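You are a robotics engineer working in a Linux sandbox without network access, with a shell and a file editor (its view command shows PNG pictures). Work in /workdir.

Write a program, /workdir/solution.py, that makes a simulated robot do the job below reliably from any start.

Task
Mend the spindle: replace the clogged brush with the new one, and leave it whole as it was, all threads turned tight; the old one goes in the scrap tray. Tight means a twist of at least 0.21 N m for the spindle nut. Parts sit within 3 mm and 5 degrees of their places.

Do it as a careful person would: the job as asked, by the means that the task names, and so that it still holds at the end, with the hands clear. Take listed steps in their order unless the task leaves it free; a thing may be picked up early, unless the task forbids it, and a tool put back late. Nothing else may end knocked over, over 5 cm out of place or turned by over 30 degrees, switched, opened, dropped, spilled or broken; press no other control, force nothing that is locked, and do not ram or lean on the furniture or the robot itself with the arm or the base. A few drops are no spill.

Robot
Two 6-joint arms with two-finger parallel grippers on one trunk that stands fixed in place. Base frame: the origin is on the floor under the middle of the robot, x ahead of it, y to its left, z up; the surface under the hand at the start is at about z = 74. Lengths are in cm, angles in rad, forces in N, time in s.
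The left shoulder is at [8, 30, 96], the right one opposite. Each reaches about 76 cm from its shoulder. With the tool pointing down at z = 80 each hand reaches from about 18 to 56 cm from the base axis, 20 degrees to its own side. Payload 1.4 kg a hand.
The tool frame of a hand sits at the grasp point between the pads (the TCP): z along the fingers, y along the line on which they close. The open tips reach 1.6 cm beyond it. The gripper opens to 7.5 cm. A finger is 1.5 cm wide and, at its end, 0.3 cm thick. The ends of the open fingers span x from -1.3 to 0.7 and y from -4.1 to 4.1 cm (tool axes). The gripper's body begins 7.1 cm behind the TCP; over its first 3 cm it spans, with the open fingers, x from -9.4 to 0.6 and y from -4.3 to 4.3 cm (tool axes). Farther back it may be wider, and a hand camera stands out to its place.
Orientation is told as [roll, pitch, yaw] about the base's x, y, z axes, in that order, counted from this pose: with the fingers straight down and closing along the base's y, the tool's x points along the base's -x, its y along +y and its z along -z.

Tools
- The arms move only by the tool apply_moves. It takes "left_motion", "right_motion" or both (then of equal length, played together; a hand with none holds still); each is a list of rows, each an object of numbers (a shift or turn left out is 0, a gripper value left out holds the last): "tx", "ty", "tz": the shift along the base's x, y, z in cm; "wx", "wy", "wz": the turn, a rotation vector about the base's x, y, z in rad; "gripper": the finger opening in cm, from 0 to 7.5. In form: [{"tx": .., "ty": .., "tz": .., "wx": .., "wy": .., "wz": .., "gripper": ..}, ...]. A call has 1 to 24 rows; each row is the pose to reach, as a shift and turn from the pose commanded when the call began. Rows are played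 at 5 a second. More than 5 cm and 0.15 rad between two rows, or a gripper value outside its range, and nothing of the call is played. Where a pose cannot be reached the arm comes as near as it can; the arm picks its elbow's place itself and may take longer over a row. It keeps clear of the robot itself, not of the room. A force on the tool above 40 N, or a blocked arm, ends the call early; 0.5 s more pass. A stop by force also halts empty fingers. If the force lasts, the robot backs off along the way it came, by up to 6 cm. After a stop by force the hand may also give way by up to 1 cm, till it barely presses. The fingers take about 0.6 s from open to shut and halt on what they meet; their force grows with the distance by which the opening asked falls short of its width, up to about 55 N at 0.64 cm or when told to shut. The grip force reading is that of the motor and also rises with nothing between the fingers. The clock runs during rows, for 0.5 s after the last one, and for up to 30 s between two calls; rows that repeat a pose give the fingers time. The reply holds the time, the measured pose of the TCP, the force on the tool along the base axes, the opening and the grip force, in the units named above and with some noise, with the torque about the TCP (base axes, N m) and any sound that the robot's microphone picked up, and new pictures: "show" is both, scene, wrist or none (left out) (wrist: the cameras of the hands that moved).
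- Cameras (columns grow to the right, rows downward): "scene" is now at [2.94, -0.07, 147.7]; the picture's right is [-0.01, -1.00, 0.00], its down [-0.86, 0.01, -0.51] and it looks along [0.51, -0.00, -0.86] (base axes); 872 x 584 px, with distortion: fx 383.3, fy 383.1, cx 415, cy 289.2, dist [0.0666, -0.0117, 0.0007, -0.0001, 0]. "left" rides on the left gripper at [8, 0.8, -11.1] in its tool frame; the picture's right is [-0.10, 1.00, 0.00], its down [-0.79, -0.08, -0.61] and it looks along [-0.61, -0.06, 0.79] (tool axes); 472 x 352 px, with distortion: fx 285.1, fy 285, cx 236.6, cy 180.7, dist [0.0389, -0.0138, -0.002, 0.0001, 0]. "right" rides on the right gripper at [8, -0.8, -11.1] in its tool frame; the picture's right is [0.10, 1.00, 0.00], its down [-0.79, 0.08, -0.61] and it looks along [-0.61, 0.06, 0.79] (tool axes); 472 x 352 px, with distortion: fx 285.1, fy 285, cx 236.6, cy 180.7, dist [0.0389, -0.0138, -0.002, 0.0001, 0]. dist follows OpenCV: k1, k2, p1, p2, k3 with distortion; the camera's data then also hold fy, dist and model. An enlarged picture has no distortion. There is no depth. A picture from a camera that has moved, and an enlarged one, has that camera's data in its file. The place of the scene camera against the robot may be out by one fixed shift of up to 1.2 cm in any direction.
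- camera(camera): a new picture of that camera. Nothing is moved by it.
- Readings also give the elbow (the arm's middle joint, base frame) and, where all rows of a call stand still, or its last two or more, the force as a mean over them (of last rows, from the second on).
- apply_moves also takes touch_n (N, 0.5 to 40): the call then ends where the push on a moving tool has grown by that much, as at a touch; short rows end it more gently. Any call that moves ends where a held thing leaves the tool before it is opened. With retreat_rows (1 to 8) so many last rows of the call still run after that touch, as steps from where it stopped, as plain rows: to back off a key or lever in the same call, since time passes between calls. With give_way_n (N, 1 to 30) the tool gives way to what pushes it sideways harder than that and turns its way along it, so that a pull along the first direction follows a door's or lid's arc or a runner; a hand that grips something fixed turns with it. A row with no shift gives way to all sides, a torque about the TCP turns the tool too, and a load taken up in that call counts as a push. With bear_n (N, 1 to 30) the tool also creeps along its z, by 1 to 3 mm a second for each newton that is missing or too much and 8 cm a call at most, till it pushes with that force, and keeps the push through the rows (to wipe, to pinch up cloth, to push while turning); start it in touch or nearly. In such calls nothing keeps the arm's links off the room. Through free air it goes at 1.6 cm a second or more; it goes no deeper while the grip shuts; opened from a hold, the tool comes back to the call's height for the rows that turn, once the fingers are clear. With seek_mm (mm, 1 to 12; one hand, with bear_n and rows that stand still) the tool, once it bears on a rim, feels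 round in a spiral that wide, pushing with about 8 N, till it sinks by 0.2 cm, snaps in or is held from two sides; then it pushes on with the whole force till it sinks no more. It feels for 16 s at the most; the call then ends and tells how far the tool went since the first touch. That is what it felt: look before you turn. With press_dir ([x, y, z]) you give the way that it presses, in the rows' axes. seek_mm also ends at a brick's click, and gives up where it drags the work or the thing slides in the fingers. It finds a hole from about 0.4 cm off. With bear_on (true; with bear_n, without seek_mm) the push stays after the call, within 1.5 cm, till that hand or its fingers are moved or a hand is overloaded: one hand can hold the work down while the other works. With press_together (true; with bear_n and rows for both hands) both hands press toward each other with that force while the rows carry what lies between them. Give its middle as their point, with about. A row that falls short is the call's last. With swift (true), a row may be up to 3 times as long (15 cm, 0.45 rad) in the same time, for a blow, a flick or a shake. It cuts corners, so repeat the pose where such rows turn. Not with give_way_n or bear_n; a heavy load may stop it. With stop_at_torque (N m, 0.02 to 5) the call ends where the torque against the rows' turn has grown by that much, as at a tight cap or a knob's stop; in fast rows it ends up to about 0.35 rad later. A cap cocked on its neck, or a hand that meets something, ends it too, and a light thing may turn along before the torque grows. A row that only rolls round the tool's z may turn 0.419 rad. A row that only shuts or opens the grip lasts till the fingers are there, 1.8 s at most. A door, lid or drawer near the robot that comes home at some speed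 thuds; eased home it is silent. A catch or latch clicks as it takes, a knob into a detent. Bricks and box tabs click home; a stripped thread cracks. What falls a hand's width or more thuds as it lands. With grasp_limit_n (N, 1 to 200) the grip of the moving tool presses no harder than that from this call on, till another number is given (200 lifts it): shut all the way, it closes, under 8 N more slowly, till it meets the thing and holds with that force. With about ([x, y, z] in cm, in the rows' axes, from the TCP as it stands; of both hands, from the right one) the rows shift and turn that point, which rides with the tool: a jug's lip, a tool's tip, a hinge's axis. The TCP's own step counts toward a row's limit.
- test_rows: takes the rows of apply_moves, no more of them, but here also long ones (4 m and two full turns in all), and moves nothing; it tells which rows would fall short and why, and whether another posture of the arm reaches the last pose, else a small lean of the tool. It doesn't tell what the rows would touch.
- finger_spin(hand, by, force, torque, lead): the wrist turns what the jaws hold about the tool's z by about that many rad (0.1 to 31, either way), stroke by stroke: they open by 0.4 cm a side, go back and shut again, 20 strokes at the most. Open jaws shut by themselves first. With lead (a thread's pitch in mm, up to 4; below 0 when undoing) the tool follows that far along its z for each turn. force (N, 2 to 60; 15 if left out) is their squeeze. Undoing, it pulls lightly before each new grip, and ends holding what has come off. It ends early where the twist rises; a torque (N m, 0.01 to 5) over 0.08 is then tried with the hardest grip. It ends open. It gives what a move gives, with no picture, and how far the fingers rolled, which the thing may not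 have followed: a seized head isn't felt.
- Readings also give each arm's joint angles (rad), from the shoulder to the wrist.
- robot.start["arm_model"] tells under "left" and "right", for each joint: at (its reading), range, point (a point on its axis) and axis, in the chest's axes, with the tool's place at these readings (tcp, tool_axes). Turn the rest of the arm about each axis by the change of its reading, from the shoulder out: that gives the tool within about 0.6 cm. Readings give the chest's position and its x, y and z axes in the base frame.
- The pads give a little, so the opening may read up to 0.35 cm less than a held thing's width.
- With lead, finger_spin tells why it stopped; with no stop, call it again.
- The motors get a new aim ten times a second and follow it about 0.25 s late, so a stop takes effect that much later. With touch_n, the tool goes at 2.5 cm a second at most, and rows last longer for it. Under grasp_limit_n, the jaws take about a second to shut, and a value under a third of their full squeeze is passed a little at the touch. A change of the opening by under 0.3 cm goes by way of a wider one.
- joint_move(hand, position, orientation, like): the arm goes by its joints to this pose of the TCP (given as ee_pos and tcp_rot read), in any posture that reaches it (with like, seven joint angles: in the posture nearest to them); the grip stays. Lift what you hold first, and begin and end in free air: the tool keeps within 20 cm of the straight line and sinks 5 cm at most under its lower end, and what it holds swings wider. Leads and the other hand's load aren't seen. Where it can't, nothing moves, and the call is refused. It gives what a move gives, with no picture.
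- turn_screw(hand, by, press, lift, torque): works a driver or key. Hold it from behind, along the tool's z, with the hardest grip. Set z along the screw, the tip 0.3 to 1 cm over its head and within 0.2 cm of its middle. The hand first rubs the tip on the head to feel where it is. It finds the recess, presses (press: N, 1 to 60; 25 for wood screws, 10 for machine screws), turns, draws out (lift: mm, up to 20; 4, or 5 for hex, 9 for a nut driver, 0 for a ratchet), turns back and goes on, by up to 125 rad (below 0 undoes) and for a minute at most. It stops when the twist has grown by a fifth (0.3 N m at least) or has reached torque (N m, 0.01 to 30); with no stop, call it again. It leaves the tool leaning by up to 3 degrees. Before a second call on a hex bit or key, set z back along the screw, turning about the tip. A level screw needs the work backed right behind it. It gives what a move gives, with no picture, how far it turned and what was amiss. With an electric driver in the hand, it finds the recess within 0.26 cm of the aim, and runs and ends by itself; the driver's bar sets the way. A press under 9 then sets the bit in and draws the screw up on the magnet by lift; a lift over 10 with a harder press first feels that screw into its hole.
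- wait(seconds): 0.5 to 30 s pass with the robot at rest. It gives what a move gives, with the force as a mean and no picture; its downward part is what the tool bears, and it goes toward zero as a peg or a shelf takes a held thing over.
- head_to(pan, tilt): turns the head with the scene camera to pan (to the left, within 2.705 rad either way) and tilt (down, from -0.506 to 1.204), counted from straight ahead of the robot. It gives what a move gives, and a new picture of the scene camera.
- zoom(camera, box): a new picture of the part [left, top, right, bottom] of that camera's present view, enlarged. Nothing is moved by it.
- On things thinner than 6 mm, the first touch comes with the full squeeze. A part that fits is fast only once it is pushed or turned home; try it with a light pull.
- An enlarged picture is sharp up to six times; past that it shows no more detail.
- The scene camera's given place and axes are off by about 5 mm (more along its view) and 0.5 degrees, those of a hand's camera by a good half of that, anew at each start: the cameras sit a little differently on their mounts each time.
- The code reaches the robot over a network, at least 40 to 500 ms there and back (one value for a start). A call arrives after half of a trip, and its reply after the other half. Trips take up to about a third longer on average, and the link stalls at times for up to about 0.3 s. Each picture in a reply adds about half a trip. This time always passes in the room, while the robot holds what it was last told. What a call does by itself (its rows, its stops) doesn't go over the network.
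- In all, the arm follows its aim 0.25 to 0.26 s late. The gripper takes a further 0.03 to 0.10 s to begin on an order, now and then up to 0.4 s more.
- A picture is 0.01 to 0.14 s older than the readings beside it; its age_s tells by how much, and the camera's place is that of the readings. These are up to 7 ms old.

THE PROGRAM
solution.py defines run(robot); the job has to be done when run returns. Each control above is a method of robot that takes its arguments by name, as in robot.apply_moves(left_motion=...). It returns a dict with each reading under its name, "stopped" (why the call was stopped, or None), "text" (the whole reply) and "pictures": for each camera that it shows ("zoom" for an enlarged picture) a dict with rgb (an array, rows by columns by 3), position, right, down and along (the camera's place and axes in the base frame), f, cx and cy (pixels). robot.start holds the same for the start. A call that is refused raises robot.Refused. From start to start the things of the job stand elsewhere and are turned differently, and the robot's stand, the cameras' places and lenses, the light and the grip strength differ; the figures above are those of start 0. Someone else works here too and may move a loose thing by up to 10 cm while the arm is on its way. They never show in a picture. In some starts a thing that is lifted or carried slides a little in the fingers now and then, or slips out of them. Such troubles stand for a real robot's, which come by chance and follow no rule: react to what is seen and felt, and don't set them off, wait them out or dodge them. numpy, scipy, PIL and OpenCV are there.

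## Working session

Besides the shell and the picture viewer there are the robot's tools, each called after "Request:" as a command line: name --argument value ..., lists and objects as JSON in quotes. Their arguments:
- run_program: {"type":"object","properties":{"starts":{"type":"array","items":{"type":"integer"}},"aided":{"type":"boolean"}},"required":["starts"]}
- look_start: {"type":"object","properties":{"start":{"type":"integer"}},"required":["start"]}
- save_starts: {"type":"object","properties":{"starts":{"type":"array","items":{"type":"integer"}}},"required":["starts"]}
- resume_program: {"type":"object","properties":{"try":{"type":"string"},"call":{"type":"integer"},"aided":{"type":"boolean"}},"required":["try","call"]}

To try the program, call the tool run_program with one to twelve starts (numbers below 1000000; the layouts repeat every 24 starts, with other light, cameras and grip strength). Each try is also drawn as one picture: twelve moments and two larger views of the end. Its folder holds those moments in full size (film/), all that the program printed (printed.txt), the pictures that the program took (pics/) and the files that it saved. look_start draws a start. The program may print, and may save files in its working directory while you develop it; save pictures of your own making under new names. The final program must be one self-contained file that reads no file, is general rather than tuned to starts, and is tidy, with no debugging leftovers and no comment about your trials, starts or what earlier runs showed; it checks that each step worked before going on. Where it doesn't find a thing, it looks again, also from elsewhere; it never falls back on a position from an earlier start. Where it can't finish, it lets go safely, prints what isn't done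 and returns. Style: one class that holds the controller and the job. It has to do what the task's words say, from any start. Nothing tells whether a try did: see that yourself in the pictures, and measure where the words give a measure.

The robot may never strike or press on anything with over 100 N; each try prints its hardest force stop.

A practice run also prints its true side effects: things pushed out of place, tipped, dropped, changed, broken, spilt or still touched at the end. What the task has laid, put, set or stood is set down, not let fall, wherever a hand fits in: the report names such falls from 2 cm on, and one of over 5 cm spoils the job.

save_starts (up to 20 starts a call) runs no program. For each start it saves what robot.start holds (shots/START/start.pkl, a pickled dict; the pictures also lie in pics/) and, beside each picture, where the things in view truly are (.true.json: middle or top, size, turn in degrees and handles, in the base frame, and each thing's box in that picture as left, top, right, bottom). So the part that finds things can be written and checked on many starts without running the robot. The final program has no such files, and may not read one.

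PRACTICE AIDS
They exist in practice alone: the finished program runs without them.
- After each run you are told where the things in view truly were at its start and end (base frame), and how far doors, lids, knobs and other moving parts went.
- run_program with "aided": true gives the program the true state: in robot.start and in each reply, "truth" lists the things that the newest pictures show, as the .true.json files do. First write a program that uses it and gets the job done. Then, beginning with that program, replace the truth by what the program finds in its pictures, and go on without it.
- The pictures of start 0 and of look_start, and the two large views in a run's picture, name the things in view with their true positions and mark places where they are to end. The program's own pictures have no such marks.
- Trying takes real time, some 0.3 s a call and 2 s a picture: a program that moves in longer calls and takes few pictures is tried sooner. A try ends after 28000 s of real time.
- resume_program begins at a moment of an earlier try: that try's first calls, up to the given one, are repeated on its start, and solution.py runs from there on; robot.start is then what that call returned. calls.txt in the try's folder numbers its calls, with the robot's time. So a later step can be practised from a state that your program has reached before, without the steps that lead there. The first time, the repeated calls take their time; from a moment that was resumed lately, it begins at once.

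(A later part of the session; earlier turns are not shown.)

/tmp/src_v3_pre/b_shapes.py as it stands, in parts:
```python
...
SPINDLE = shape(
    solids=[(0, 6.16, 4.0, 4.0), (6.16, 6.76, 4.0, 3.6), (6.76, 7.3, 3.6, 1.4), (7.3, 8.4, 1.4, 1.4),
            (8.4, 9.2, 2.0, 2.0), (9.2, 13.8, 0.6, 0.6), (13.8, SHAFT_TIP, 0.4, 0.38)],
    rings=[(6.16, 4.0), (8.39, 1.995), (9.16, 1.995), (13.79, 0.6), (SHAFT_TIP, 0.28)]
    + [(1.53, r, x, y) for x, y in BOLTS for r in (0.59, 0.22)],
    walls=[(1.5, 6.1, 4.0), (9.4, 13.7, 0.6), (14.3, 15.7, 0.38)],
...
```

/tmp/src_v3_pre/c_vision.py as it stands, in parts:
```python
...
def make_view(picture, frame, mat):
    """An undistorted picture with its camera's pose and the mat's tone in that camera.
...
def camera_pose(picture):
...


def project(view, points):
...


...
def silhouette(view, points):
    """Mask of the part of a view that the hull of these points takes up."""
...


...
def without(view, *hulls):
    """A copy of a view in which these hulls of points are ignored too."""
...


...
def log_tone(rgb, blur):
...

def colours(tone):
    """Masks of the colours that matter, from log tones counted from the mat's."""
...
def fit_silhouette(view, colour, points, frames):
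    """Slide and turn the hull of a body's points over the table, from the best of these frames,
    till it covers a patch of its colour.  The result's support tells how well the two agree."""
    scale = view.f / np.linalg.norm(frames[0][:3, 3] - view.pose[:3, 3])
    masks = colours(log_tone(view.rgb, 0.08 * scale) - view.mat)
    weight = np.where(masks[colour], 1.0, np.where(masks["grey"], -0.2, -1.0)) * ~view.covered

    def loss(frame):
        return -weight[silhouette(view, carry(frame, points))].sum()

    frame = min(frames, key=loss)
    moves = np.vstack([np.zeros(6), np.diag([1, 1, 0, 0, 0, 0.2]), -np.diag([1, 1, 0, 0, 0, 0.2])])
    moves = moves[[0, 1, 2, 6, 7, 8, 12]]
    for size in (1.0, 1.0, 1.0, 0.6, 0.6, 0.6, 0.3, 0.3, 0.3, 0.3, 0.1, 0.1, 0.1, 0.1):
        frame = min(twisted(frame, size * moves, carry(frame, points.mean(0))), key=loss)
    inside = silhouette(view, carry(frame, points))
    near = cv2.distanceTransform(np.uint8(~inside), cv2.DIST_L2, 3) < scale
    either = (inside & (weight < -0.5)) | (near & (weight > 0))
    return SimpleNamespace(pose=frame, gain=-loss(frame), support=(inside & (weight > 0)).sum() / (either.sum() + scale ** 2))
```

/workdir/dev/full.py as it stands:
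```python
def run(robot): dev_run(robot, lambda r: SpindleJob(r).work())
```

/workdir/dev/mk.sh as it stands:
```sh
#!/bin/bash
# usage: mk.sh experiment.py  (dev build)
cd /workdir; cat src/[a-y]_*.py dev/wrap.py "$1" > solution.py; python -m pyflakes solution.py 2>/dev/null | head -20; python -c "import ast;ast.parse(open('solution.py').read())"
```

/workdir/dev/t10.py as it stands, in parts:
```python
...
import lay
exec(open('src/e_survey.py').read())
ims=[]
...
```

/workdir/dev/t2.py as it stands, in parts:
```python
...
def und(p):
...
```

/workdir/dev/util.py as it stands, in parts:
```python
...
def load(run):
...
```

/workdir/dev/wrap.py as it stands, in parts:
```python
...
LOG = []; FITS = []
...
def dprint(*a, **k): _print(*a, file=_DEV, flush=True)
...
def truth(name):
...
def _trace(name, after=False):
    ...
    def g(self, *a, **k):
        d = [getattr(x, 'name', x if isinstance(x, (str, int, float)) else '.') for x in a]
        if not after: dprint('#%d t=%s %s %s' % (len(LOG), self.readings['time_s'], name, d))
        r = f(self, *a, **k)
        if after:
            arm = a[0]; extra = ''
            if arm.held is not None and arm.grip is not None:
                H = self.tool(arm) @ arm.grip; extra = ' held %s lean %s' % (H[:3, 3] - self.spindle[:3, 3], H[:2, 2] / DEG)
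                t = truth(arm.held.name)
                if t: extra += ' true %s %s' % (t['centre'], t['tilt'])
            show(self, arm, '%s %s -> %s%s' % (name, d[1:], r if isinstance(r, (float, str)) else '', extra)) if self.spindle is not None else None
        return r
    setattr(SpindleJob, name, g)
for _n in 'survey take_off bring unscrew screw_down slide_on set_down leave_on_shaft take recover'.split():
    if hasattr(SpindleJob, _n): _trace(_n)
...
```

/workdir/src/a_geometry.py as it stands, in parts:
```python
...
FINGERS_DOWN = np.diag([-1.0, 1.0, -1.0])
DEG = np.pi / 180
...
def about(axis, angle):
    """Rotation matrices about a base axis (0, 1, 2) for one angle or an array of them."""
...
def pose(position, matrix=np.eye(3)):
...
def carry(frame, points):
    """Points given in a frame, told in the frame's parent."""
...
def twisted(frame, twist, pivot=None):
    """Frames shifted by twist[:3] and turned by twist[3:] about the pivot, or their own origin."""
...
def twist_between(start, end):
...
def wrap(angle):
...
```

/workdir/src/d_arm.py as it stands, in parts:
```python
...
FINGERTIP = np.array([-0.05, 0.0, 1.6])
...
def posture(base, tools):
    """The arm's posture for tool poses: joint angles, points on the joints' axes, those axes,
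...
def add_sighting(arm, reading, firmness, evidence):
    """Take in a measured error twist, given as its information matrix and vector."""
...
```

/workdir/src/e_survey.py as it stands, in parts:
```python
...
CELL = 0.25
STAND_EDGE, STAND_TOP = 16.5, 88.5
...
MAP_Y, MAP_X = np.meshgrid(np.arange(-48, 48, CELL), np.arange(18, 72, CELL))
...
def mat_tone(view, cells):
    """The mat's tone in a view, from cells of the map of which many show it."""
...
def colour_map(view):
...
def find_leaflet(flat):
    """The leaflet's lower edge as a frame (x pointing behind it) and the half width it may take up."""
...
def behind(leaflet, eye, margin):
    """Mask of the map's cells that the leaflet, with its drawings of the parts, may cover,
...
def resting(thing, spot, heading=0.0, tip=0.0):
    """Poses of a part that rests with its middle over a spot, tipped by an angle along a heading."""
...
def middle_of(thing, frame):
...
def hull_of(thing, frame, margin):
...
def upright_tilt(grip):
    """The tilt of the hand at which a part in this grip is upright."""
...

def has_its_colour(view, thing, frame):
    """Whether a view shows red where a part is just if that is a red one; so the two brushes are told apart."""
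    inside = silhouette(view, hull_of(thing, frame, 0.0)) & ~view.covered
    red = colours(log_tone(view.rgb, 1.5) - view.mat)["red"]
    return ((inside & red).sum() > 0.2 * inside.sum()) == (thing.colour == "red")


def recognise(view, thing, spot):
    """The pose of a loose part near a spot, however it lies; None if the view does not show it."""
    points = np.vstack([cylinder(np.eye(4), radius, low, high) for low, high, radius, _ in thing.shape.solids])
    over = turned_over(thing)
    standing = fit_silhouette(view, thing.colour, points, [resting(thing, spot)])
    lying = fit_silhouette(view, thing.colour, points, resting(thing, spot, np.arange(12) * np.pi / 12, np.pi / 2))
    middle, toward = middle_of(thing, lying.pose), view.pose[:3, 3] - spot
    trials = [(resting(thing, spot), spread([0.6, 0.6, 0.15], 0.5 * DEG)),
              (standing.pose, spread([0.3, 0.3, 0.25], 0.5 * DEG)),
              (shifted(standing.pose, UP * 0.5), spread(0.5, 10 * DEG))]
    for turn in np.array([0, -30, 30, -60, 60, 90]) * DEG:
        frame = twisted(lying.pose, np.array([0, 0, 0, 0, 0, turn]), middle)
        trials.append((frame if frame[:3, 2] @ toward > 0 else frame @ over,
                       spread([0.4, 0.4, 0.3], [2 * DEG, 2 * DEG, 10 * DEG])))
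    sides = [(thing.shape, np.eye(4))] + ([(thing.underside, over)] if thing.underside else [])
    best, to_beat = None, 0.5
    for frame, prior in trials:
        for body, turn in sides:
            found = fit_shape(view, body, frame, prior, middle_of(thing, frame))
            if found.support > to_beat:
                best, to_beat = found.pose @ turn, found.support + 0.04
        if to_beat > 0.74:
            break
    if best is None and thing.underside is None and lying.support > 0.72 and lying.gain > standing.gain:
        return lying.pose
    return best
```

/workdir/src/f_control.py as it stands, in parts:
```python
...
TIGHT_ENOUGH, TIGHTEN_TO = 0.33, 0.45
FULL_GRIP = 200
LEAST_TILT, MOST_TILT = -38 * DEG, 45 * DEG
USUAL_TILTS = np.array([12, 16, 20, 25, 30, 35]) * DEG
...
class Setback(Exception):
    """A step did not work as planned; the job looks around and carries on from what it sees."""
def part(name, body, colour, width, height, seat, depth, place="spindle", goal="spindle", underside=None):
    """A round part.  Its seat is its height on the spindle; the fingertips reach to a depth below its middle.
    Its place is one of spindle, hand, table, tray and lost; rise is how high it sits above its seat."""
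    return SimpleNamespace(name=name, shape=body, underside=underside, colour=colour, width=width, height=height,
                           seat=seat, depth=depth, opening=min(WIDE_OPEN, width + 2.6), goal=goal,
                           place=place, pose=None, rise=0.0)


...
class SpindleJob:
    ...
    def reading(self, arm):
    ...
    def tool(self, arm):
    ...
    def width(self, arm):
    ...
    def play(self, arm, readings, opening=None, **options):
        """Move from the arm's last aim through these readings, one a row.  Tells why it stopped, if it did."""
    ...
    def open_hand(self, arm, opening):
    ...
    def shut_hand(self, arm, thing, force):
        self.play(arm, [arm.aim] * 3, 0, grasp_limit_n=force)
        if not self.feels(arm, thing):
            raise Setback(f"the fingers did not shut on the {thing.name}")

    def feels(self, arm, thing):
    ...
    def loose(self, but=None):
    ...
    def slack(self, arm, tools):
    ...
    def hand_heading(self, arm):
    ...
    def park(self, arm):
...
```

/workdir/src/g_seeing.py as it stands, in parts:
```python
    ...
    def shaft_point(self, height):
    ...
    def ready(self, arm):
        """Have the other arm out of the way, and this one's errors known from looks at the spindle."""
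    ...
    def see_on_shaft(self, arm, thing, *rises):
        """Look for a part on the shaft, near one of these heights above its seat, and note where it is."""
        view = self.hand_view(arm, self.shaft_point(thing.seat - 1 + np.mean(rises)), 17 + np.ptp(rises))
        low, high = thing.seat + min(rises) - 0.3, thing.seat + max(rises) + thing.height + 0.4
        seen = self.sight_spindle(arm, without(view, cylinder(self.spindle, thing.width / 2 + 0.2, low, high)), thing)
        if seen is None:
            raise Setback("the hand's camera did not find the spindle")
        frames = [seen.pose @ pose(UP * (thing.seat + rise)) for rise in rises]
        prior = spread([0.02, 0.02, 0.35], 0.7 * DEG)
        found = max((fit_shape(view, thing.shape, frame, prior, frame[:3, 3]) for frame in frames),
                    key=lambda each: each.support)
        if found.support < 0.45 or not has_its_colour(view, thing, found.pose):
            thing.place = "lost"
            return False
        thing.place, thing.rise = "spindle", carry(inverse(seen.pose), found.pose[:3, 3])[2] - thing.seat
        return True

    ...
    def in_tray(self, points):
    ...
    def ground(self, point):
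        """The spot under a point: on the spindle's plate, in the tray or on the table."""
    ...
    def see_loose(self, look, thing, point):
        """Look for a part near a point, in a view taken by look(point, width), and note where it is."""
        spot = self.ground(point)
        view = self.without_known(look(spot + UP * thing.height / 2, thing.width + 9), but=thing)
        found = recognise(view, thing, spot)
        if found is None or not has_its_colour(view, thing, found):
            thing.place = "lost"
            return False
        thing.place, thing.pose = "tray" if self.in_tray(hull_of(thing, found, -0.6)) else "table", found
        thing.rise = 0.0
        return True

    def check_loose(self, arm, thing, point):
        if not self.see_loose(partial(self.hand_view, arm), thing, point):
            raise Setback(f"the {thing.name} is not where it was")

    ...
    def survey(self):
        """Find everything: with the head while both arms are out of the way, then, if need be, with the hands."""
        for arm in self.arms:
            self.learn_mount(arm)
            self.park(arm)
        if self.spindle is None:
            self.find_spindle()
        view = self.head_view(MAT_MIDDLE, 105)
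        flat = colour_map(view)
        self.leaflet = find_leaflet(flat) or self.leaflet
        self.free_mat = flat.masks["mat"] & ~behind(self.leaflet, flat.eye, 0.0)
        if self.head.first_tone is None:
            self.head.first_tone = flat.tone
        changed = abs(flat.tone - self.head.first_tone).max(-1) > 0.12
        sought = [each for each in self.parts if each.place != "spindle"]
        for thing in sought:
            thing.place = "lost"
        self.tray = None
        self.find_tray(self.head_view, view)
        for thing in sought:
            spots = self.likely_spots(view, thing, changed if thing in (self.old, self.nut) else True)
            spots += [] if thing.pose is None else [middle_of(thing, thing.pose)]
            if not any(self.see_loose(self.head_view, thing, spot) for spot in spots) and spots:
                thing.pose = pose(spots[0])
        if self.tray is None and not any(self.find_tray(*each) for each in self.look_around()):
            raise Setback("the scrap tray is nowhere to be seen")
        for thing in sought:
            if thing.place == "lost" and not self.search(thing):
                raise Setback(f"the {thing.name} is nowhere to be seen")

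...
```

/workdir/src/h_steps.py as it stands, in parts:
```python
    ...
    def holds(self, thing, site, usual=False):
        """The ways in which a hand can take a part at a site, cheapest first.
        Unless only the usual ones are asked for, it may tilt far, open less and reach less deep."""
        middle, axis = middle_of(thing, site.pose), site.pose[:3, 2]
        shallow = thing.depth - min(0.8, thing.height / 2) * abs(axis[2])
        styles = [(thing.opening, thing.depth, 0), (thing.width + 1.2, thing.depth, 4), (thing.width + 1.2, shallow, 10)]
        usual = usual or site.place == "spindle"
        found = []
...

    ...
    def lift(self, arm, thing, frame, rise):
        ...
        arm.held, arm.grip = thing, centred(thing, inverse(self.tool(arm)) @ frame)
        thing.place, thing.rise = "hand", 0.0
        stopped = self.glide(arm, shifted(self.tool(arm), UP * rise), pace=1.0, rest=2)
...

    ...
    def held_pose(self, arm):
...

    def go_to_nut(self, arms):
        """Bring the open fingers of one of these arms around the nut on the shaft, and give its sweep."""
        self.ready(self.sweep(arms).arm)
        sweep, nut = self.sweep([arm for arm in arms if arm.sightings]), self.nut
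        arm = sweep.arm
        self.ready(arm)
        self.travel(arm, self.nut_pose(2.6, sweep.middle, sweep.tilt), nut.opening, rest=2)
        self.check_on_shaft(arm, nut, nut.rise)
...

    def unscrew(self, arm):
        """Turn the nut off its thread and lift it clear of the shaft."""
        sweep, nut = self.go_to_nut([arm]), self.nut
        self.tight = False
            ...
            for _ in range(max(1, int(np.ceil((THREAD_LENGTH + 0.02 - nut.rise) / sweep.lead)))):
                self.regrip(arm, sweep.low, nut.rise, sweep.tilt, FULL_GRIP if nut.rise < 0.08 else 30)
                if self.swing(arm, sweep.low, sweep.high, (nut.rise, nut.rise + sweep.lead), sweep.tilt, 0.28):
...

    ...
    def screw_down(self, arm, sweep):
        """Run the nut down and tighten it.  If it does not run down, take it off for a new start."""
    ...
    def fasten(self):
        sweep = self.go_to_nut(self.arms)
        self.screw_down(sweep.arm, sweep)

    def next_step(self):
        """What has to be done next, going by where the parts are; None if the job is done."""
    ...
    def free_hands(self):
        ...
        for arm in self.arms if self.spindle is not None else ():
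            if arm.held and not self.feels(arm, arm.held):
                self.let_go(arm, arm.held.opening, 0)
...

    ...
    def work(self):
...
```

```bash
cd /workdir && cat > dev/ed.py <<'EOF'
def sub(path, old, new, count=1):
    path='/workdir/src/'+path if not path.startswith(('/','dev')) else path
    s=open(path).read(); assert old in s,(path,old); assert count!=1 or s.count(old)==1,(path,'twice',old); open(path,'w').write(s.replace(old,new))
EOF
python - <<'EOF'
import sys; sys.path.insert(0,'dev')
from ed import sub
h='h_steps.py'; g='g_seeing.py'; f='f_control.py'; e='e_survey.py'
sub(h,'''    def go_to_nut(self, arms):
        """Bring the open fingers of one of these arms around the nut on the shaft, and give its sweep."""
        self.ready(self.sweep(arms).arm)
        sweep, nut = self.sweep([arm for arm in arms if arm.sightings]), self.nut
        arm = sweep.arm
        self.ready(arm)
''','''    def go_to_nut(self, arm):
        """Bring the open fingers around the nut on the shaft, and give the sweep with which they turn it."""
        self.ready(arm)
        sweep, nut = self.sweep([arm]), self.nut
''')
sub(h,'self.go_to_nut([arm]), self.nut','self.go_to_nut(arm), self.nut')
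sub(h,'''        sweep = self.go_to_nut(self.arms)
        self.screw_down(sweep.arm, sweep)
''','''        arm = self.sweep(self.arms).arm
        self.screw_down(arm, self.go_to_nut(arm))
''')
sub(h,'FULL_GRIP if nut.rise < 0.08','FULL_GRIP if nut.rise < 0.2')
sub(h,'''        styles = [(thing.opening, thing.depth, 0), (thing.width + 1.2, thing.depth, 4), (thing.width + 1.2, shallow, 10)]
''','''        narrow = thing.width + 1.2
        styles = [(thing.opening, thing.depth, 0), (narrow, thing.depth, 4), (narrow, shallow, 10)]
''')
sub(h,'thing.place, thing.rise = "hand", 0.0','thing.place, thing.rise, thing.missed_at = "hand", 0.0, []')
sub(h,'if arm.held and not self.feels(arm, arm.held):','if arm.held and self.width(arm) < EMPTY:')
sub(f,'FULL_GRIP = 200\n','FULL_GRIP, EMPTY = 200, 0.6\n')
sub(f,'place=place, pose=None, rise=0.0)','place=place, pose=None, rise=0.0, missed_at=[])')
sub(f,'''    Its place is one of spindle, hand, table, tray and lost; rise is how high it sits above its seat."""''',
'''    Its place is one of spindle, hand, table, tray and lost; rise is how high it sits above its seat;
    missed_at lists the points where a close look did not find it."""''')
sub(g,'''        if not self.feels(arm, thing):
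            raise Setback(f"the {thing.name} has left the fingers")
        if not -90 * DEG < upright_tilt(arm.grip) < 38 * DEG:''','''        if self.width(arm) < EMPTY:
            raise Setback(f"the {thing.name} has left the fingers")
        if not self.feels(arm, thing) or not -90 * DEG < upright_tilt(arm.grip) < 38 * DEG:''')
sub(g,'''            raise Setback(f"the {thing.name} is not where it was")''','''            thing.missed_at.append(point[:2])
            raise Setback(f"the {thing.name} is not where it was")''')
sub(g,'''            spots += [] if thing.pose is None else [middle_of(thing, thing.pose)]
''','''            spots += [] if thing.pose is None else [middle_of(thing, thing.pose)]
            spots = [spot for spot in spots if all(np.linalg.norm(spot[:2] - each) > 1 for each in thing.missed_at)]
''')
sub(g,'not has_its_colour(view, thing, found.pose)','not shows(view, thing, found.pose)')
sub(g,'not has_its_colour(view, thing, found)','not shows(view, thing, found)')
s=open('src/e_survey.py').read(); a=s.index('def has_its_colour'); b=s.index('def recognise')
s=s[:a]+'''def shows(view, thing, frame):
    """Whether a view shows much of a part at this pose, and in red just if it is the red one of the two brushes."""
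    hull = hull_of(thing, frame, 0.0)
    seen = silhouette(view, hull) & ~view.covered
    red = colours(log_tone(view.rgb, 1.5) - view.mat)["red"]
    area = cv2.contourArea(cv2.convexHull(project(view, hull).astype(np.float32)))
    return seen.sum() > 0.5 * area and ((seen & red).sum() > 0.2 * seen.sum()) == (thing.colour == "red")


'''+s[b:]
open('src/e_survey.py','w').write(s)
sub('c_vision.py','''    return SimpleNamespace(pose=frame, gain=-loss(frame), support=(inside & (weight > 0)).sum() / (either.sum() + scale ** 2))''','''    support = (inside & (weight > 0)).sum() / (either.sum() + scale ** 2)
    return SimpleNamespace(pose=frame, gain=-loss(frame), support=support)''')
s=open('dev/wrap.py').read()
a=s.index("for _n in 'survey")
s=s[:a]+'''for _n in 'survey search move unscrew screw_down slide_on set_down put_aside put_in_tray take free_hands fasten withdraw'.split(): _trace(_n)
for _n in 'glide nudge swing shut_hand inspect_grip'.split(): _trace(_n, True)
def _seen(name):
    f = getattr(SpindleJob, name)
    def g(self, a, thing, *b):
        r = f(self, a, thing, *b); t = truth(thing.name)
        dprint('  #%d' % len(LOG), name, thing.name, r, thing.place, 'rise %.2f' % thing.rise,
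               (middle_of(thing, thing.pose), 'tip %.0f' % (np.arccos(np.clip(thing.pose[2, 2], -1, 1)) / DEG)) if r and name == 'see_loose' else '', t and (t['centre'], t['tilt']))
        return r
    setattr(SpindleJob, name, g)
_seen('see_loose'); _seen('see_on_shaft')
_sil = fit_silhouette
def fit_silhouette(view, colour, *a):
    r = _sil(view, colour, *a); dprint('   silhouette #%d' % len(LOG), colour, 'sup %.2f' % r.support, r.pose[:3, 3], 'yaw %.0f' % (np.arctan2(r.pose[1, 0], r.pose[0, 0]) / DEG), colour == 'yellow' and truth('scrap tray')); return r
_shows = shows
def shows(view, thing, frame):
    hull = hull_of(thing, frame, 0.0); seen = silhouette(view, hull) & ~view.covered
    red = colours(log_tone(view.rgb, 1.5) - view.mat)["red"]; area = cv2.contourArea(cv2.convexHull(project(view, hull).astype(np.float32)))
    r = _shows(view, thing, frame); dprint('   shows', thing.name, r, 'seen %.2f red %.2f' % (seen.sum() / area, (seen & red).sum() / max(1, seen.sum()))); return r
_bare = SpindleJob.mat_is_bare
def _b(self, arm, spot):
    r = _bare(self, arm, spot); dprint('   bare #%d' % len(LOG), r, spot); return r
SpindleJob.mat_is_bare = _b
'''
s=s.replace("r if isinstance(r, (float, str)) else ''","r if isinstance(r, (float, str, bool)) else ''")
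open('dev/wrap.py','w').write(s)
EOF
cat > dev/mock.py <<'EOF'
# planning-only mock: ideal arms, vision replaced by a true state.  usage: mock.py [drop=name:seed] starts...
import sys; sys.path.insert(0,'/workdir/dev')
from t2 import und
from util import *
import time, lay, traceback
exec(''.join(open(f).read() for f in sorted(glob.glob('/workdir/src/[a-y]_*.py'))))
class Fake:
    class Refused(Exception): pass
    def __init__(s,i):
        s.start=pickle.load(open(f'/workdir/shots/{i}/start.pkl','rb')); s.t=0; s.path=[]
        s.T={h:pose(s.start[h+'_ee_pos'],about(2,s.start[h+'_tcp_rot'][2])@about(1,s.start[h+'_tcp_rot'][1])@about(0,s.start[h+'_tcp_rot'][0])@FINGERS_DOWN) for h in('left','right')}; s.w=dict(left=7.5,right=7.5)
    def apply_moves(s,left_motion=None,right_motion=None,swift=False,**k):
        h='left' if left_motion else 'right'; rows=left_motion or right_motion; assert 1<=len(rows)<=24
        P=[s.T[h]]+[twisted(s.T[h],np.array([r[k] for k in 'tx ty tz wx wy wz'.split()])) for r in rows]
        for a,b in zip(P,P[1:]):
            d=twist_between(a,b); m=3 if swift else 1
            assert np.linalg.norm(d[:3])<=5*m and np.linalg.norm(d[3:])<=.15*m,d
        arm=[a for a in s.job.arms if a.name==h][0]; sl=posture(arm.base,np.array(P[1:])).slack.min()
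        if sl<-0.01: s.notes.append('slack %.2f in %s'%(sl,sys._getframe(3).f_code.co_name))
        s.T[h]=P[-1]; s.t+=.2*len(rows)+.8; s.path+=[(h,p,arm.held and arm.held.name) for p in P[1:]]
        if 'gripper' in rows[0]: s.w[h]=rows[0]['gripper']
        e=Rotation.from_matrix(P[-1][:3,:3]@FINGERS_DOWN).as_euler('xyz')
        return {h+'_ee_pos':P[-1][:3,3],h+'_tcp_rot':e,h+'_grip_width':s.w[h],h+'_wrist_torque':[0,0,.5],'stopped':None}
short=lambda t:t.name.split()[-1 if 'brush' not in t.name else 0]
class Mock(SpindleJob):
    drop=None
    def note(s,x): s.robot.notes.append(x)
    def learn_mount(s,arm): arm.mount_known=True; arm.mat=1
    def hand_view(s,arm,*a,**k): return SimpleNamespace(tool=s.tool(arm),reading=s.reading(arm),covered=np.zeros((2,2),bool),pose=np.eye(4),f=1,centre=np.zeros(2))
    def head_view(s,*a): pass
    def sight_spindle(s,arm,view,but=None): add_sighting(arm,view.reading,np.eye(6)*100,np.zeros(6)); return SimpleNamespace(now=s.spindle)
    def see_tray(s,*a): return True
    def mat_is_bare(s,*a): return True
    def inspect_grip(s,arm):
        if s.drop and arm.held.name.split()[0]==s.drop[0]:
            t=arm.held; rng=np.random.default_rng(s.drop[1]+s.i*100); s.drop=None
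            tip=rng.choice([0,0,np.pi/2,np.pi if t is s.nut else 0]); side=rng.integers(3)
            while True:
                d=rng.uniform(-1,1,2)*[12,16]
                if side: k=rng.integers(2); d[k]=np.sign(d[k])*(SPINDLE.plate[k]+t.width/2+.05); d[1-k]=rng.uniform(-5,5)
                p=s.shaft_point(0)+np.r_[d,0]
                if (abs(d)>np.array(SPINDLE.plate[:2])+t.width/2).any() and not behind(s.leaflet,np.array([3,0,147]),-8)[int((p[0]-18)/CELL),int((p[1]+48)/CELL)] and np.linalg.norm(p-s.tray[:3,3])>11 and all(np.linalg.norm(p-x.pose[:3,3])>5.5 for x in s.loose()): break
            h=rng.uniform(-3,3); s.true[t.name]=resting(t,p,h,tip); s.note('DROP %s at %s tip %.0f head %.0f'%(short(t),d.round(1),tip/DEG,h/DEG))
            t.place='lost'; s.open_hand(arm,4); raise Setback('dropped')
        return True
    def shut_hand(s,arm,thing,force): s.robot.w[arm.name]=thing.width; s.play(arm,[arm.aim]*3)
    def see_on_shaft(s,arm,thing,*r): thing.place,thing.rise='spindle',r[0]; return True
    def see_loose(s,look,thing,point):
        thing.pose=s.true[thing.name]; thing.place='tray' if s.in_tray(thing.pose[:3,3]) else 'table'; return True
    def lift(s,arm,thing,*a):
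        s.pick='%s %s t%.0f w%.1f z%.1f'%(arm.name[0].upper(),short(thing),np.arctan2(np.hypot(*s.tool(arm)[:2,2])*np.sign(s.tool(arm)[:2,2]@about(2,s.hand_heading(arm))[:2,0]),-s.tool(arm)[2,2])/DEG,s.op,carry(s.tool(arm),FINGERTIP)[2]-74); super().lift(arm,thing,*a)
    def take(s,thing,hold): s.op=hold.opening; return super().take(thing,hold)
    op=0
    def let_go(s,arm,*a):
        t=arm.held; H=s.held_pose(arm); m=middle_of(t,H); tip=np.arccos(np.clip(H[2,2],-1,1)); at=m[2]>80
        s.note('%s->%s%s'%(s.pick,'shaft' if at else 'tray' if s.in_tray(m) else (m-s.shaft_point(0))[:2].round(),' tip%.0f'%(tip/DEG) if tip>.02 else ''))
        s.true[t.name]=resting(t,s.ground(m),np.arctan2(-H[1,2],-H[0,2]),0 if tip<.65 else np.pi/2 if tip<2.2 else np.pi); super().let_go(arm,*a)
    def survey(s):
        for arm in s.arms: s.learn_mount(arm); s.park(arm)
        if s.spindle is None:
            v=make_view(und(s.robot.start['pictures']['scene']),camera_pose(s.robot.start['pictures']['scene']),None); v.mat=mat_tone(v,np.hypot(MAP_X-38,MAP_Y/2)<14)
            v=without(v, [(x, y, STAND_TOP - 0.5) for x in (5, STAND_EDGE) for y in (-45, 45)])
            flat=colour_map(v); s.leaflet=find_leaflet(flat); s.free_mat=flat.masks['mat']&~behind(s.leaflet,flat.eye,0); d=lay.truth(s.i)
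            for k,x in lay.truth((s.i+24)%48 if (s.i+24)%48<40 else s.i).items(): d.setdefault(k,x)
            g=lambda n:np.r_[d[n]['centre'][:2],74]
            s.spindle=pose(g('spindle nut')); s.tray=pose(g('scrap tray'),about(2,d['scrap tray']['yaw']*DEG)); s.true={'new brush':pose(g('new brush'))}
        for t in s.parts:
            if t.place!='spindle': s.see_loose(None,t,None)
    def go_round(s):
        try: return super().go_round()
        except Setback as e:
            if str(e)!='dropped': s.note('SETBACK %s in %s'%(e,[f.name for f in traceback.extract_tb(e.__traceback__)][2:]))
            raise
def mock(i,drop=None):
    r=Fake(i); r.notes=[]; j=r.job=Mock(r); j.i=i; j.drop=drop; t=time.time(); j.work()
    return r,time.time()-t,j.next_step() is None
if __name__=='__main__':
    _p=print; print=lambda *a:None; drop=None
    for a in sys.argv[1:]:
        if a.startswith('drop='): drop=(a[5:].split(':')[0],int(a.split(':')[1])); continue
        r,t,ok=mock(int(a),drop); _p(a,'OK' if ok else 'FAIL','cpu %.0f sim %.0f'%(t,r.t),' | '.join(r.notes),flush=True)
EOF
export OMP_NUM_THREADS=1 OPENBLAS_NUM_THREADS=1; (python dev/mock.py 0 1 2 3 4 5 6 7 8 9 10 11 > /tmp/m1.txt 2>&1 &  python dev/mock.py 12 13 14 15 16 17 18 19 20 21 22 23 > /tmp/m2.txt 2>&1; wait); cat /tmp/m1.txt /tmp/m2.txt | sed 's/ w[0-9.]* z[0-9.]*//g'
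```

```text
0 OK cpu 4 sim 445 R nut t12->[-0. 10.] | R flange t12->[  8. -12.] | L clogged t25->tray | R new t12->shaft | R flange t12->shaft | R nut t12->shaft
1 OK cpu 5 sim 457 R nut t20->[  2. -13.] | L flange t16->[ 2. 13.] | L clogged t16->tray | R new t16->shaft | L flange t16->shaft | R nut t12->shaft
2 OK cpu 4 sim 425 L nut t20->[ -1. -13.] | L flange t16->[-11.   1.] | L clogged t16->tray | L new t16->shaft | L flange t16->shaft | L nut t16->shaft
3 OK cpu 4 sim 425 R nut t12->[ -1. -13.] | R flange t12->[ 7. 13.] | R clogged t12->tray | R new t12->shaft | R flange t12->shaft | R nut t12->shaft
4 OK cpu 4 sim 426 R nut t12->[  2. -12.] | R flange t12->[  2. -20.] | R clogged t12->tray | R new t12->shaft | R flange t12->shaft | R nut t12->shaft
5 OK cpu 4 sim 435 L nut t25->[ 8. 13.] | L flange t16->[-12.  -1.] | L clogged t16->tray | L new t20->shaft | L flange t16->shaft | L nut t16->shaft
6 OK cpu 4 sim 445 R nut t16->[ -7. -10.] | R flange t12->[-11.   2.] | L clogged t12->tray | R new t12->shaft | R flange t12->shaft | R nut t12->shaft
7 OK cpu 4 sim 449 L nut t12->[ 1. 12.] | L flange t12->[  1. -12.] | R clogged t16->tray | R new t12->shaft | L flange t12->shaft | L nut t12->shaft
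8 OK cpu 4 sim 424 R nut t12->[  8. -12.] | R flange t20->[ 4. 12.] | R clogged t12->tray | R new t12->shaft | R flange t20->shaft | R nut t12->shaft
9 OK cpu 4 sim 427 L nut t20->[ 3. 13.] | L flange t16->[ -1. -13.] | L clogged t16->tray | L new t16->shaft | L flange t16->shaft | L nut t12->shaft
10 OK cpu 4 sim 448 R nut t20->[  8. -13.] | R flange t16->[-4. 13.] | R clogged t16->tray | L new t16->shaft | R flange t16->shaft | R nut t12->shaft
11 OK cpu 5 sim 448 L nut t12->[  1. -12.] | L flange t12->[ -7. -12.] | L clogged t12->tray | R new t12->shaft | L flange t12->shaft | L nut t12->shaft
12 OK cpu 4 sim 426 R nut t20->[  8. -13.] | R flange t12->[ -4. -13.] | R clogged t16->tray | R new t16->shaft | R flange t12->shaft | R nut t12->shaft
13 OK cpu 4 sim 424 R nut t12->[  3. -12.] | R flange t12->[-11.   2.] | R clogged t12->tray | R new t12->shaft | R flange t12->shaft | R nut t12->shaft
14 OK cpu 4 sim 426 R nut t16->[  7. -12.] | R flange t16->[ -7. -10.] | R clogged t12->tray | R new t12->shaft | R flange t12->shaft | R nut t12->shaft
15 OK cpu 4 sim 449 R nut t20->[  2. -15.] | L flange t16->[ 6. 17.] | L clogged t16->tray | L new t16->shaft | L flange t16->shaft | R nut t12->shaft
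16 OK cpu 4 sim 426 L nut t12->[10.  8.] | L flange t16->[ -0. -12.] | L clogged t12->tray | L new t12->shaft | L flange t16->shaft | L nut t12->shaft
17 OK cpu 4 sim 425 L nut t20->[-11.   1.] | L flange t12->[-9. 11.] | L clogged t16->tray | L new t16->shaft | L flange t12->shaft | L nut t16->shaft
18 OK cpu 4 sim 445 R nut t12->[  1. -13.] | R flange t12->[  9. -11.] | R clogged t12->tray | L new t12->shaft | R flange t12->shaft | R nut t12->shaft
19 OK cpu 5 sim 470 L nut t20->[ -1. -13.] | L flange t12->[ -9. -11.] | L clogged t16->tray | R new t12->[-11.  -1.] | L new t16->shaft | L flange t12->shaft | L nut t16->shaft
20 OK cpu 4 sim 425 L nut t20->[  3. -11.] | L flange t12->[-11.   3.] | L clogged t16->tray | L new t16->shaft | L flange t12->shaft | L nut t20->shaft
21 OK cpu 4 sim 491 R nut t25->[  2. -12.] | R flange t20->[  8. -12.] | L clogged t12->tray | L new t12->shaft | R flange t20->shaft | R nut t20->shaft
22 OK cpu 3 sim 426 R nut t12->[  2. -14.] | R flange t12->[  8. -12.] | R clogged t16->tray | R new t12->shaft | R flange t12->shaft | R nut t12->shaft
23 OK cpu 5 sim 460 R nut t12->[-0. 12.] | L flange t20->[ 8. 12.] | R clogged t12->tray | R new t12->shaft | L flange t20->shaft | R nut t12->shaft
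```

```bash
cd /workdir && dev/mk.sh dev/full.py; export OMP_NUM_THREADS=1 OPENBLAS_NUM_THREADS=1; nohup sh -c 'python dev/mock.py drop=spindle:1 $(seq 0 23) drop=spindle:2 $(seq 0 23) > /tmp/m1.txt 2>&1; python dev/mock.py drop=clamp:1 $(seq 0 2 23) drop=new:1 $(seq 1 2 23) drop=clogged:1 $(seq 0 2 23) > /tmp/m2.txt 2>&1' >/dev/null 2>&1 &
echo started
```

```text
started
```

Request:
run_program --starts '[0,5,6,7,8,13,19,16]' --aided true

```text
start 0: the program ran to its end; ended at 516 s after 258 calls; force stops 0; side effects: none; picture: runs/016_start0/film.png
truly, at the start (base frame, cm): new brush middle [44.6, -22.9, 76.0], turned 61.0 degrees; clamp flange middle [44.3, -6.0, 87.7], turned -90.0 degrees; spindle nut middle [44.3, -6.0, 89.1], turned -90.0 degrees; clogged brush middle [44.3, -6.0, 85.2], turned -90.0 degrees; scrap top [42.8, 16.6, 74.4], turned -110.0 degrees; scrap tray middle [42.8, 16.6, 75.6], turned -110.0 degrees; brass thumb nut middle [38.5, 46.5, 74.8], turned -90.0 degrees; brass thumb nut middle [45.1, 46.5, 74.8], turned -90.0 degrees; finger pad middle [30.8, 48.4, 75.5], turned -90.0 degrees; leaflet middle [66.6, -0.6, 87.3], turned -93.0 degrees
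truly, at the end (base frame, cm): new brush middle [44.3, -6.0, 85.2], turned 82.0 degrees; clamp flange middle [44.3, -6.0, 87.7], turned -101.0 degrees; spindle nut middle [44.3, -6.0, 89.1], turned -50.0 degrees; clogged brush middle [43.0, 16.6, 76.4], turned -67.0 degrees; scrap top [42.8, 16.6, 74.4], turned -110.0 degrees; finger pad middle [30.8, 48.4, 75.5], turned -90.0 degrees; brass thumb nut middle [38.5, 46.5, 74.8], turned -90.0 degrees; gripper finger middle [30.8, 58.9, 78.0], turned -90.0 degrees; brass thumb nut middle [45.1, 46.5, 74.8], turned -90.0 degrees; scrap tray middle [42.8, 16.6, 75.6], turned -110.0 degrees; gripper finger middle [30.8, 77.1, 78.0], turned 90.0 degrees
The nut took a twist of 0.50 N m.
The spindle is whole with its new brush, and the clogged one is in the scrap tray.
DEV real 846 s cpu 22 s calls 258

start 5: the program ran to its end; ended at 477 s after 253 calls; force stops 0; side effects: none; picture: runs/016_start5/film.png
truly, at the start (base frame, cm): new brush middle [41.3, -11.2, 76.0], turned -173.0 degrees; clamp flange middle [44.3, -1.0, 87.7], turned -90.0 degrees; spindle nut middle [44.3, -1.0, 89.1], turned -90.0 degrees; clogged brush middle [44.3, -1.0, 85.2], turned -90.0 degrees; scrap top [37.9, 14.2, 74.4], turned -88.0 degrees; scrap tray middle [37.9, 14.2, 75.6], turned -88.0 degrees; brass thumb nut middle [38.5, 51.5, 74.8], turned -90.0 degrees; brass thumb nut middle [45.1, 51.5, 74.8], turned -90.0 degrees; leaflet middle [65.3, -1.5, 87.3], turned -108.0 degrees; gripper finger middle [30.8, 63.9, 78.0], turned -90.0 degrees
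truly, at the end (base frame, cm): new brush middle [44.3, -1.0, 85.2], turned -167.0 degrees; clamp flange middle [44.3, -1.0, 87.7], turned -28.0 degrees; spindle nut middle [44.3, -1.0, 89.1], turned -37.0 degrees; clogged brush middle [38.4, 14.2, 76.4], turned -88.0 degrees; scrap top [37.9, 14.2, 74.4], turned -88.0 degrees; finger pad middle [30.8, 53.4, 75.5], turned -90.0 degrees; brass thumb nut middle [38.5, 51.5, 74.8], turned -90.0 degrees; brass thumb nut middle [45.1, 51.5, 74.8], turned -90.0 degrees; gripper finger middle [30.8, 63.9, 78.0], turned -90.0 degrees; scrap tray middle [37.9, 14.2, 75.6], turned -88.0 degrees
The nut took a twist of 0.46 N m.
The spindle is whole with its new brush, and the clogged one is in the scrap tray.
DEV real 815 s cpu 22 s calls 253

start 6: the program ran to its end; ended at 500 s after 250 calls; force stops 0; side effects: none; picture: runs/016_start6/film.png
truly, at the start (base frame, cm): new brush middle [39.4, -11.8, 76.0], turned -140.0 degrees; clamp flange middle [39.3, 4.0, 87.7], turned -90.0 degrees; spindle nut middle [39.3, 4.0, 89.1], turned -90.0 degrees; clogged brush middle [39.3, 4.0, 85.2], turned -90.0 degrees; scrap top [38.3, 20.2, 74.4], turned -71.0 degrees; scrap tray middle [38.3, 20.2, 75.6], turned -71.0 degrees; brass thumb nut middle [40.1, 56.5, 74.8], turned -90.0 degrees; leaflet middle [62.9, 6.0, 87.3], turned -104.0 degrees; gripper finger middle [25.8, 68.9, 78.0], turned -90.0 degrees
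truly, at the end (base frame, cm): new brush middle [39.3, 4.0, 85.2], turned -127.0 degrees; clamp flange middle [39.3, 4.0, 87.7], turned -80.0 degrees; spindle nut middle [39.3, 4.0, 89.1], turned -54.0 degrees; clogged brush middle [39.0, 20.2, 76.4], turned -68.0 degrees; scrap top [38.3, 20.2, 74.4], turned -71.0 degrees; finger pad middle [25.8, 58.4, 75.5], turned -90.0 degrees; brass thumb nut middle [33.5, 56.5, 74.8], turned -90.0 degrees; brass thumb nut middle [40.1, 56.5, 74.8], turned -90.0 degrees; scrap tray middle [38.3, 20.2, 75.6], turned -71.0 degrees; gripper finger middle [25.8, 68.9, 78.0], turned -90.0 degrees
The nut took a twist of 0.51 N m.
The spindle is whole with its new brush, and the clogged one is in the scrap tray.
DEV real 819 s cpu 29 s calls 250

start 7: the program ran to its end; ended at 644 s after 333 calls; force stops 0; side effects: none; picture: runs/016_start7/film.png
truly, at the start (base frame, cm): new brush middle [42.4, -16.3, 76.0], turned -101.0 degrees; clamp flange middle [39.3, 4.0, 87.7], turned -90.0 degrees; spindle nut middle [39.3, 4.0, 89.1], turned -90.0 degrees; clogged brush middle [39.3, 4.0, 85.2], turned -90.0 degrees; scrap top [24.5, 19.7, 74.4], turned -64.0 degrees; scrap tray middle [24.5, 19.7, 75.6], turned -64.0 degrees; leaflet middle [57.6, 14.0, 87.3], turned -83.0 degrees; gripper finger middle [25.8, 68.9, 78.0], turned -90.0 degrees
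truly, at the end (base frame, cm): new brush middle [39.3, 4.0, 85.2], turned -80.0 degrees; clamp flange middle [39.3, 4.0, 87.7], turned -96.0 degrees; spindle nut middle [39.3, 4.0, 89.1], turned -30.0 degrees; clogged brush middle [24.4, 19.6, 76.4], turned -2.0 degrees; scrap top [24.2, 20.7, 74.4], turned -60.0 degrees; finger pad middle [25.8, 58.4, 75.5], turned -90.0 degrees; brass thumb nut middle [33.5, 56.5, 74.8], turned -90.0 degrees; scrap tray middle [24.2, 20.7, 75.6], turned -60.0 degrees; brass thumb nut middle [40.1, 56.5, 74.8], turned -90.0 degrees; gripper finger middle [25.8, 68.9, 78.0], turned -90.0 degrees; leaflet middle [57.6, 14.0, 87.3], turned -83.0 degrees
Setback: the hand was stopped on its way (stopped in row 9 (left hand): the held thing left the tool; the commanded pose is now the measured one).
Setback: the clogged brush did not come up (stopped in row 11 (right hand): the held thing left the tool; the commanded pose is now the measured one).
Setback: the clamp flange is not where it was.
Setback: the spindle nut is not where it was.
Setback: the spindle nut is not where it was.
The nut took a twist of 0.69 N m.
The spindle is whole with its new brush, and the clogged one is in the scrap tray.
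DEV real 1086 s cpu 78 s calls 333

start 8: the program ran to its end; ended at 558 s after 248 calls; force stops 0; side effects: none; picture: runs/016_start8/film.png
truly, at the start (base frame, cm): new brush middle [41.7, -16.6, 76.0], turned 64.0 degrees; clamp flange middle [44.3, -6.0, 87.7], turned -90.0 degrees; spindle nut middle [44.3, -6.0, 89.1], turned -90.0 degrees; clogged brush middle [44.3, -6.0, 85.2], turned -90.0 degrees; scrap top [32.6, 8.2, 74.4], turned -127.0 degrees; brass thumb nut middle [38.5, 46.5, 74.8], turned -90.0 degrees; brass thumb nut middle [45.1, 46.5, 74.8], turned -90.0 degrees; finger pad middle [30.8, 48.4, 75.5], turned -90.0 degrees; scrap tray middle [32.6, 8.2, 75.6], turned -127.0 degrees; gripper finger middle [30.8, 58.9, 78.0], turned -90.0 degrees; leaflet middle [68.6, -10.2, 87.3], turned -84.0 degrees
truly, at the end (base frame, cm): new brush middle [44.3, -6.0, 85.2], turned 46.0 degrees; clamp flange middle [44.3, -6.0, 87.7], turned -91.0 degrees; spindle nut middle [44.3, -6.0, 89.1], turned -46.0 degrees; clogged brush middle [31.8, 8.8, 76.4], turned -56.0 degrees; scrap top [32.6, 8.2, 74.4], turned -127.0 degrees; finger pad middle [30.8, 48.4, 75.5], turned -90.0 degrees; brass thumb nut middle [38.5, 46.5, 74.8], turned -90.0 degrees; gripper finger middle [30.8, 58.9, 78.0], turned -90.0 degrees; brass thumb nut middle [45.1, 46.5, 74.8], turned -90.0 degrees; gripper finger middle [30.8, 77.1, 78.0], turned 90.0 degrees; scrap tray middle [32.6, 8.2, 75.6], turned -127.0 degrees
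The nut took a twist of 0.47 N m.
The spindle is whole with its new brush, and the clogged one is in the scrap tray.
DEV real 862 s cpu 23 s calls 248

start 13: the program ran to its end; ended at 657 s after 332 calls; force stops 0; side effects: none; picture: runs/016_start13/film.png
truly, at the start (base frame, cm): new brush middle [33.5, -20.4, 76.0], turned -68.0 degrees; clamp flange middle [39.3, -6.0, 87.7], turned -90.0 degrees; spindle nut middle [39.3, -6.0, 89.1], turned -90.0 degrees; clogged brush middle [39.3, -6.0, 85.2], turned -90.0 degrees; scrap top [33.5, 14.3, 74.4], turned -72.0 degrees; brass thumb nut middle [40.1, 46.5, 74.8], turned -90.0 degrees; scrap tray middle [33.5, 14.3, 75.6], turned -72.0 degrees; brass thumb nut middle [33.5, 46.5, 74.8], turned -90.0 degrees; leaflet middle [57.7, -14.6, 87.3], turned -94.0 degrees; finger pad middle [25.8, 48.4, 75.5], turned -90.0 degrees
truly, at the end (base frame, cm): new brush middle [39.3, -6.0, 85.2], turned -46.0 degrees; clamp flange middle [39.3, -6.0, 87.7], turned -99.0 degrees; spindle nut middle [39.3, -6.0, 89.1], turned -39.0 degrees; clogged brush middle [33.6, 15.1, 76.4], turned -104.0 degrees; scrap top [33.5, 14.3, 74.4], turned -72.0 degrees; finger pad middle [25.8, 48.4, 75.5], turned -90.0 degrees; brass thumb nut middle [33.5, 46.5, 74.8], turned -90.0 degrees; brass thumb nut middle [40.1, 46.5, 74.8], turned -90.0 degrees; gripper finger middle [25.8, 58.9, 78.0], turned -90.0 degrees; scrap tray middle [33.5, 14.3, 75.6], turned -72.0 degrees; gripper finger middle [25.8, 77.1, 78.0], turned 90.0 degrees; leaflet middle [57.7, -14.6, 87.3], turned -94.0 degrees
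Setback: the hand cannot bring the clogged brush to the tray.
Setback: the hand cannot bring the clogged brush to the tray.
Setback: the clogged brush is not where it was.
Setback: the hand cannot bring the clogged brush to the tray.
The nut took a twist of 0.52 N m.
The spindle is whole with its new brush, and the clogged one is in the scrap tray.
DEV real 1129 s cpu 42 s calls 332

start 19: the program ran to its end; ended at 524 s after 278 calls; force stops 0; side effects: none; picture: runs/016_start19/film.png
truly, at the start (base frame, cm): new brush middle [49.3, -19.6, 76.0], turned -14.0 degrees; clamp flange middle [49.3, 9.0, 87.7], turned -90.0 degrees; spindle nut middle [49.3, 9.0, 89.1], turned -90.0 degrees; clogged brush middle [49.3, 9.0, 85.2], turned -90.0 degrees; scrap top [46.8, 27.4, 74.4], turned -97.0 degrees; scrap tray middle [46.8, 27.4, 75.6], turned -97.0 degrees; leaflet middle [67.9, 9.2, 87.3], turned -93.0 degrees
truly, at the end (base frame, cm): new brush middle [49.3, 9.0, 85.2], turned 48.0 degrees; clamp flange middle [49.3, 9.0, 87.7], turned -81.0 degrees; spindle nut middle [49.3, 9.0, 89.1], turned -43.0 degrees; clogged brush middle [47.4, 27.5, 76.4], turned -67.0 degrees; scrap top [46.8, 27.4, 74.4], turned -97.0 degrees; scrap tray middle [46.8, 27.4, 75.6], turned -97.0 degrees; finger pad middle [35.8, 63.4, 75.5], turned -90.0 degrees; brass thumb nut middle [43.5, 61.5, 74.8], turned -90.0 degrees; gripper finger middle [35.8, 73.9, 78.0], turned -90.0 degrees
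Setback: the spindle nut is not where it was.
The nut took a twist of 0.56 N m.
The spindle is whole with its new brush, and the clogged one is in the scrap tray.
DEV real 901 s cpu 29 s calls 278

start 16: the program ran to its end; ended at 581 s after 261 calls; force stops 0; side effects: none; picture: runs/016_start16/film.png
truly, at the start (base frame, cm): new brush middle [33.0, -7.3, 76.0], turned -31.0 degrees; clamp flange middle [44.3, 4.0, 87.7], turned -90.0 degrees; spindle nut middle [44.3, 4.0, 89.1], turned -90.0 degrees; clogged brush middle [44.3, 4.0, 85.2], turned -90.0 degrees; scrap top [46.5, 24.5, 74.4], turned -109.0 degrees; scrap tray middle [46.5, 24.5, 75.6], turned -109.0 degrees; leaflet middle [70.4, 5.8, 87.3], turned -94.0 degrees; gripper finger middle [30.8, 68.9, 78.0], turned -90.0 degrees
truly, at the end (base frame, cm): new brush middle [44.3, 4.0, 85.2], turned -11.0 degrees; clamp flange middle [44.3, 4.0, 87.7], turned -91.0 degrees; spindle nut middle [44.3, 4.0, 89.1], turned -49.0 degrees; clogged brush middle [46.8, 24.5, 76.4], turned -53.0 degrees; scrap top [46.5, 24.5, 74.4], turned -109.0 degrees; finger pad middle [30.8, 58.4, 75.5], turned -90.0 degrees; brass thumb nut middle [38.5, 56.5, 74.8], turned -90.0 degrees; brass thumb nut middle [45.1, 56.5, 74.8], turned -90.0 degrees; scrap tray middle [46.5, 24.5, 75.6], turned -109.0 degrees; gripper finger middle [30.8, 68.9, 78.0], turned -90.0 degrees
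The nut took a twist of 0.48 N m.
The spindle is whole with its new brush, and the clogged one is in the scrap tray.
DEV real 931 s cpu 23 s calls 261
```

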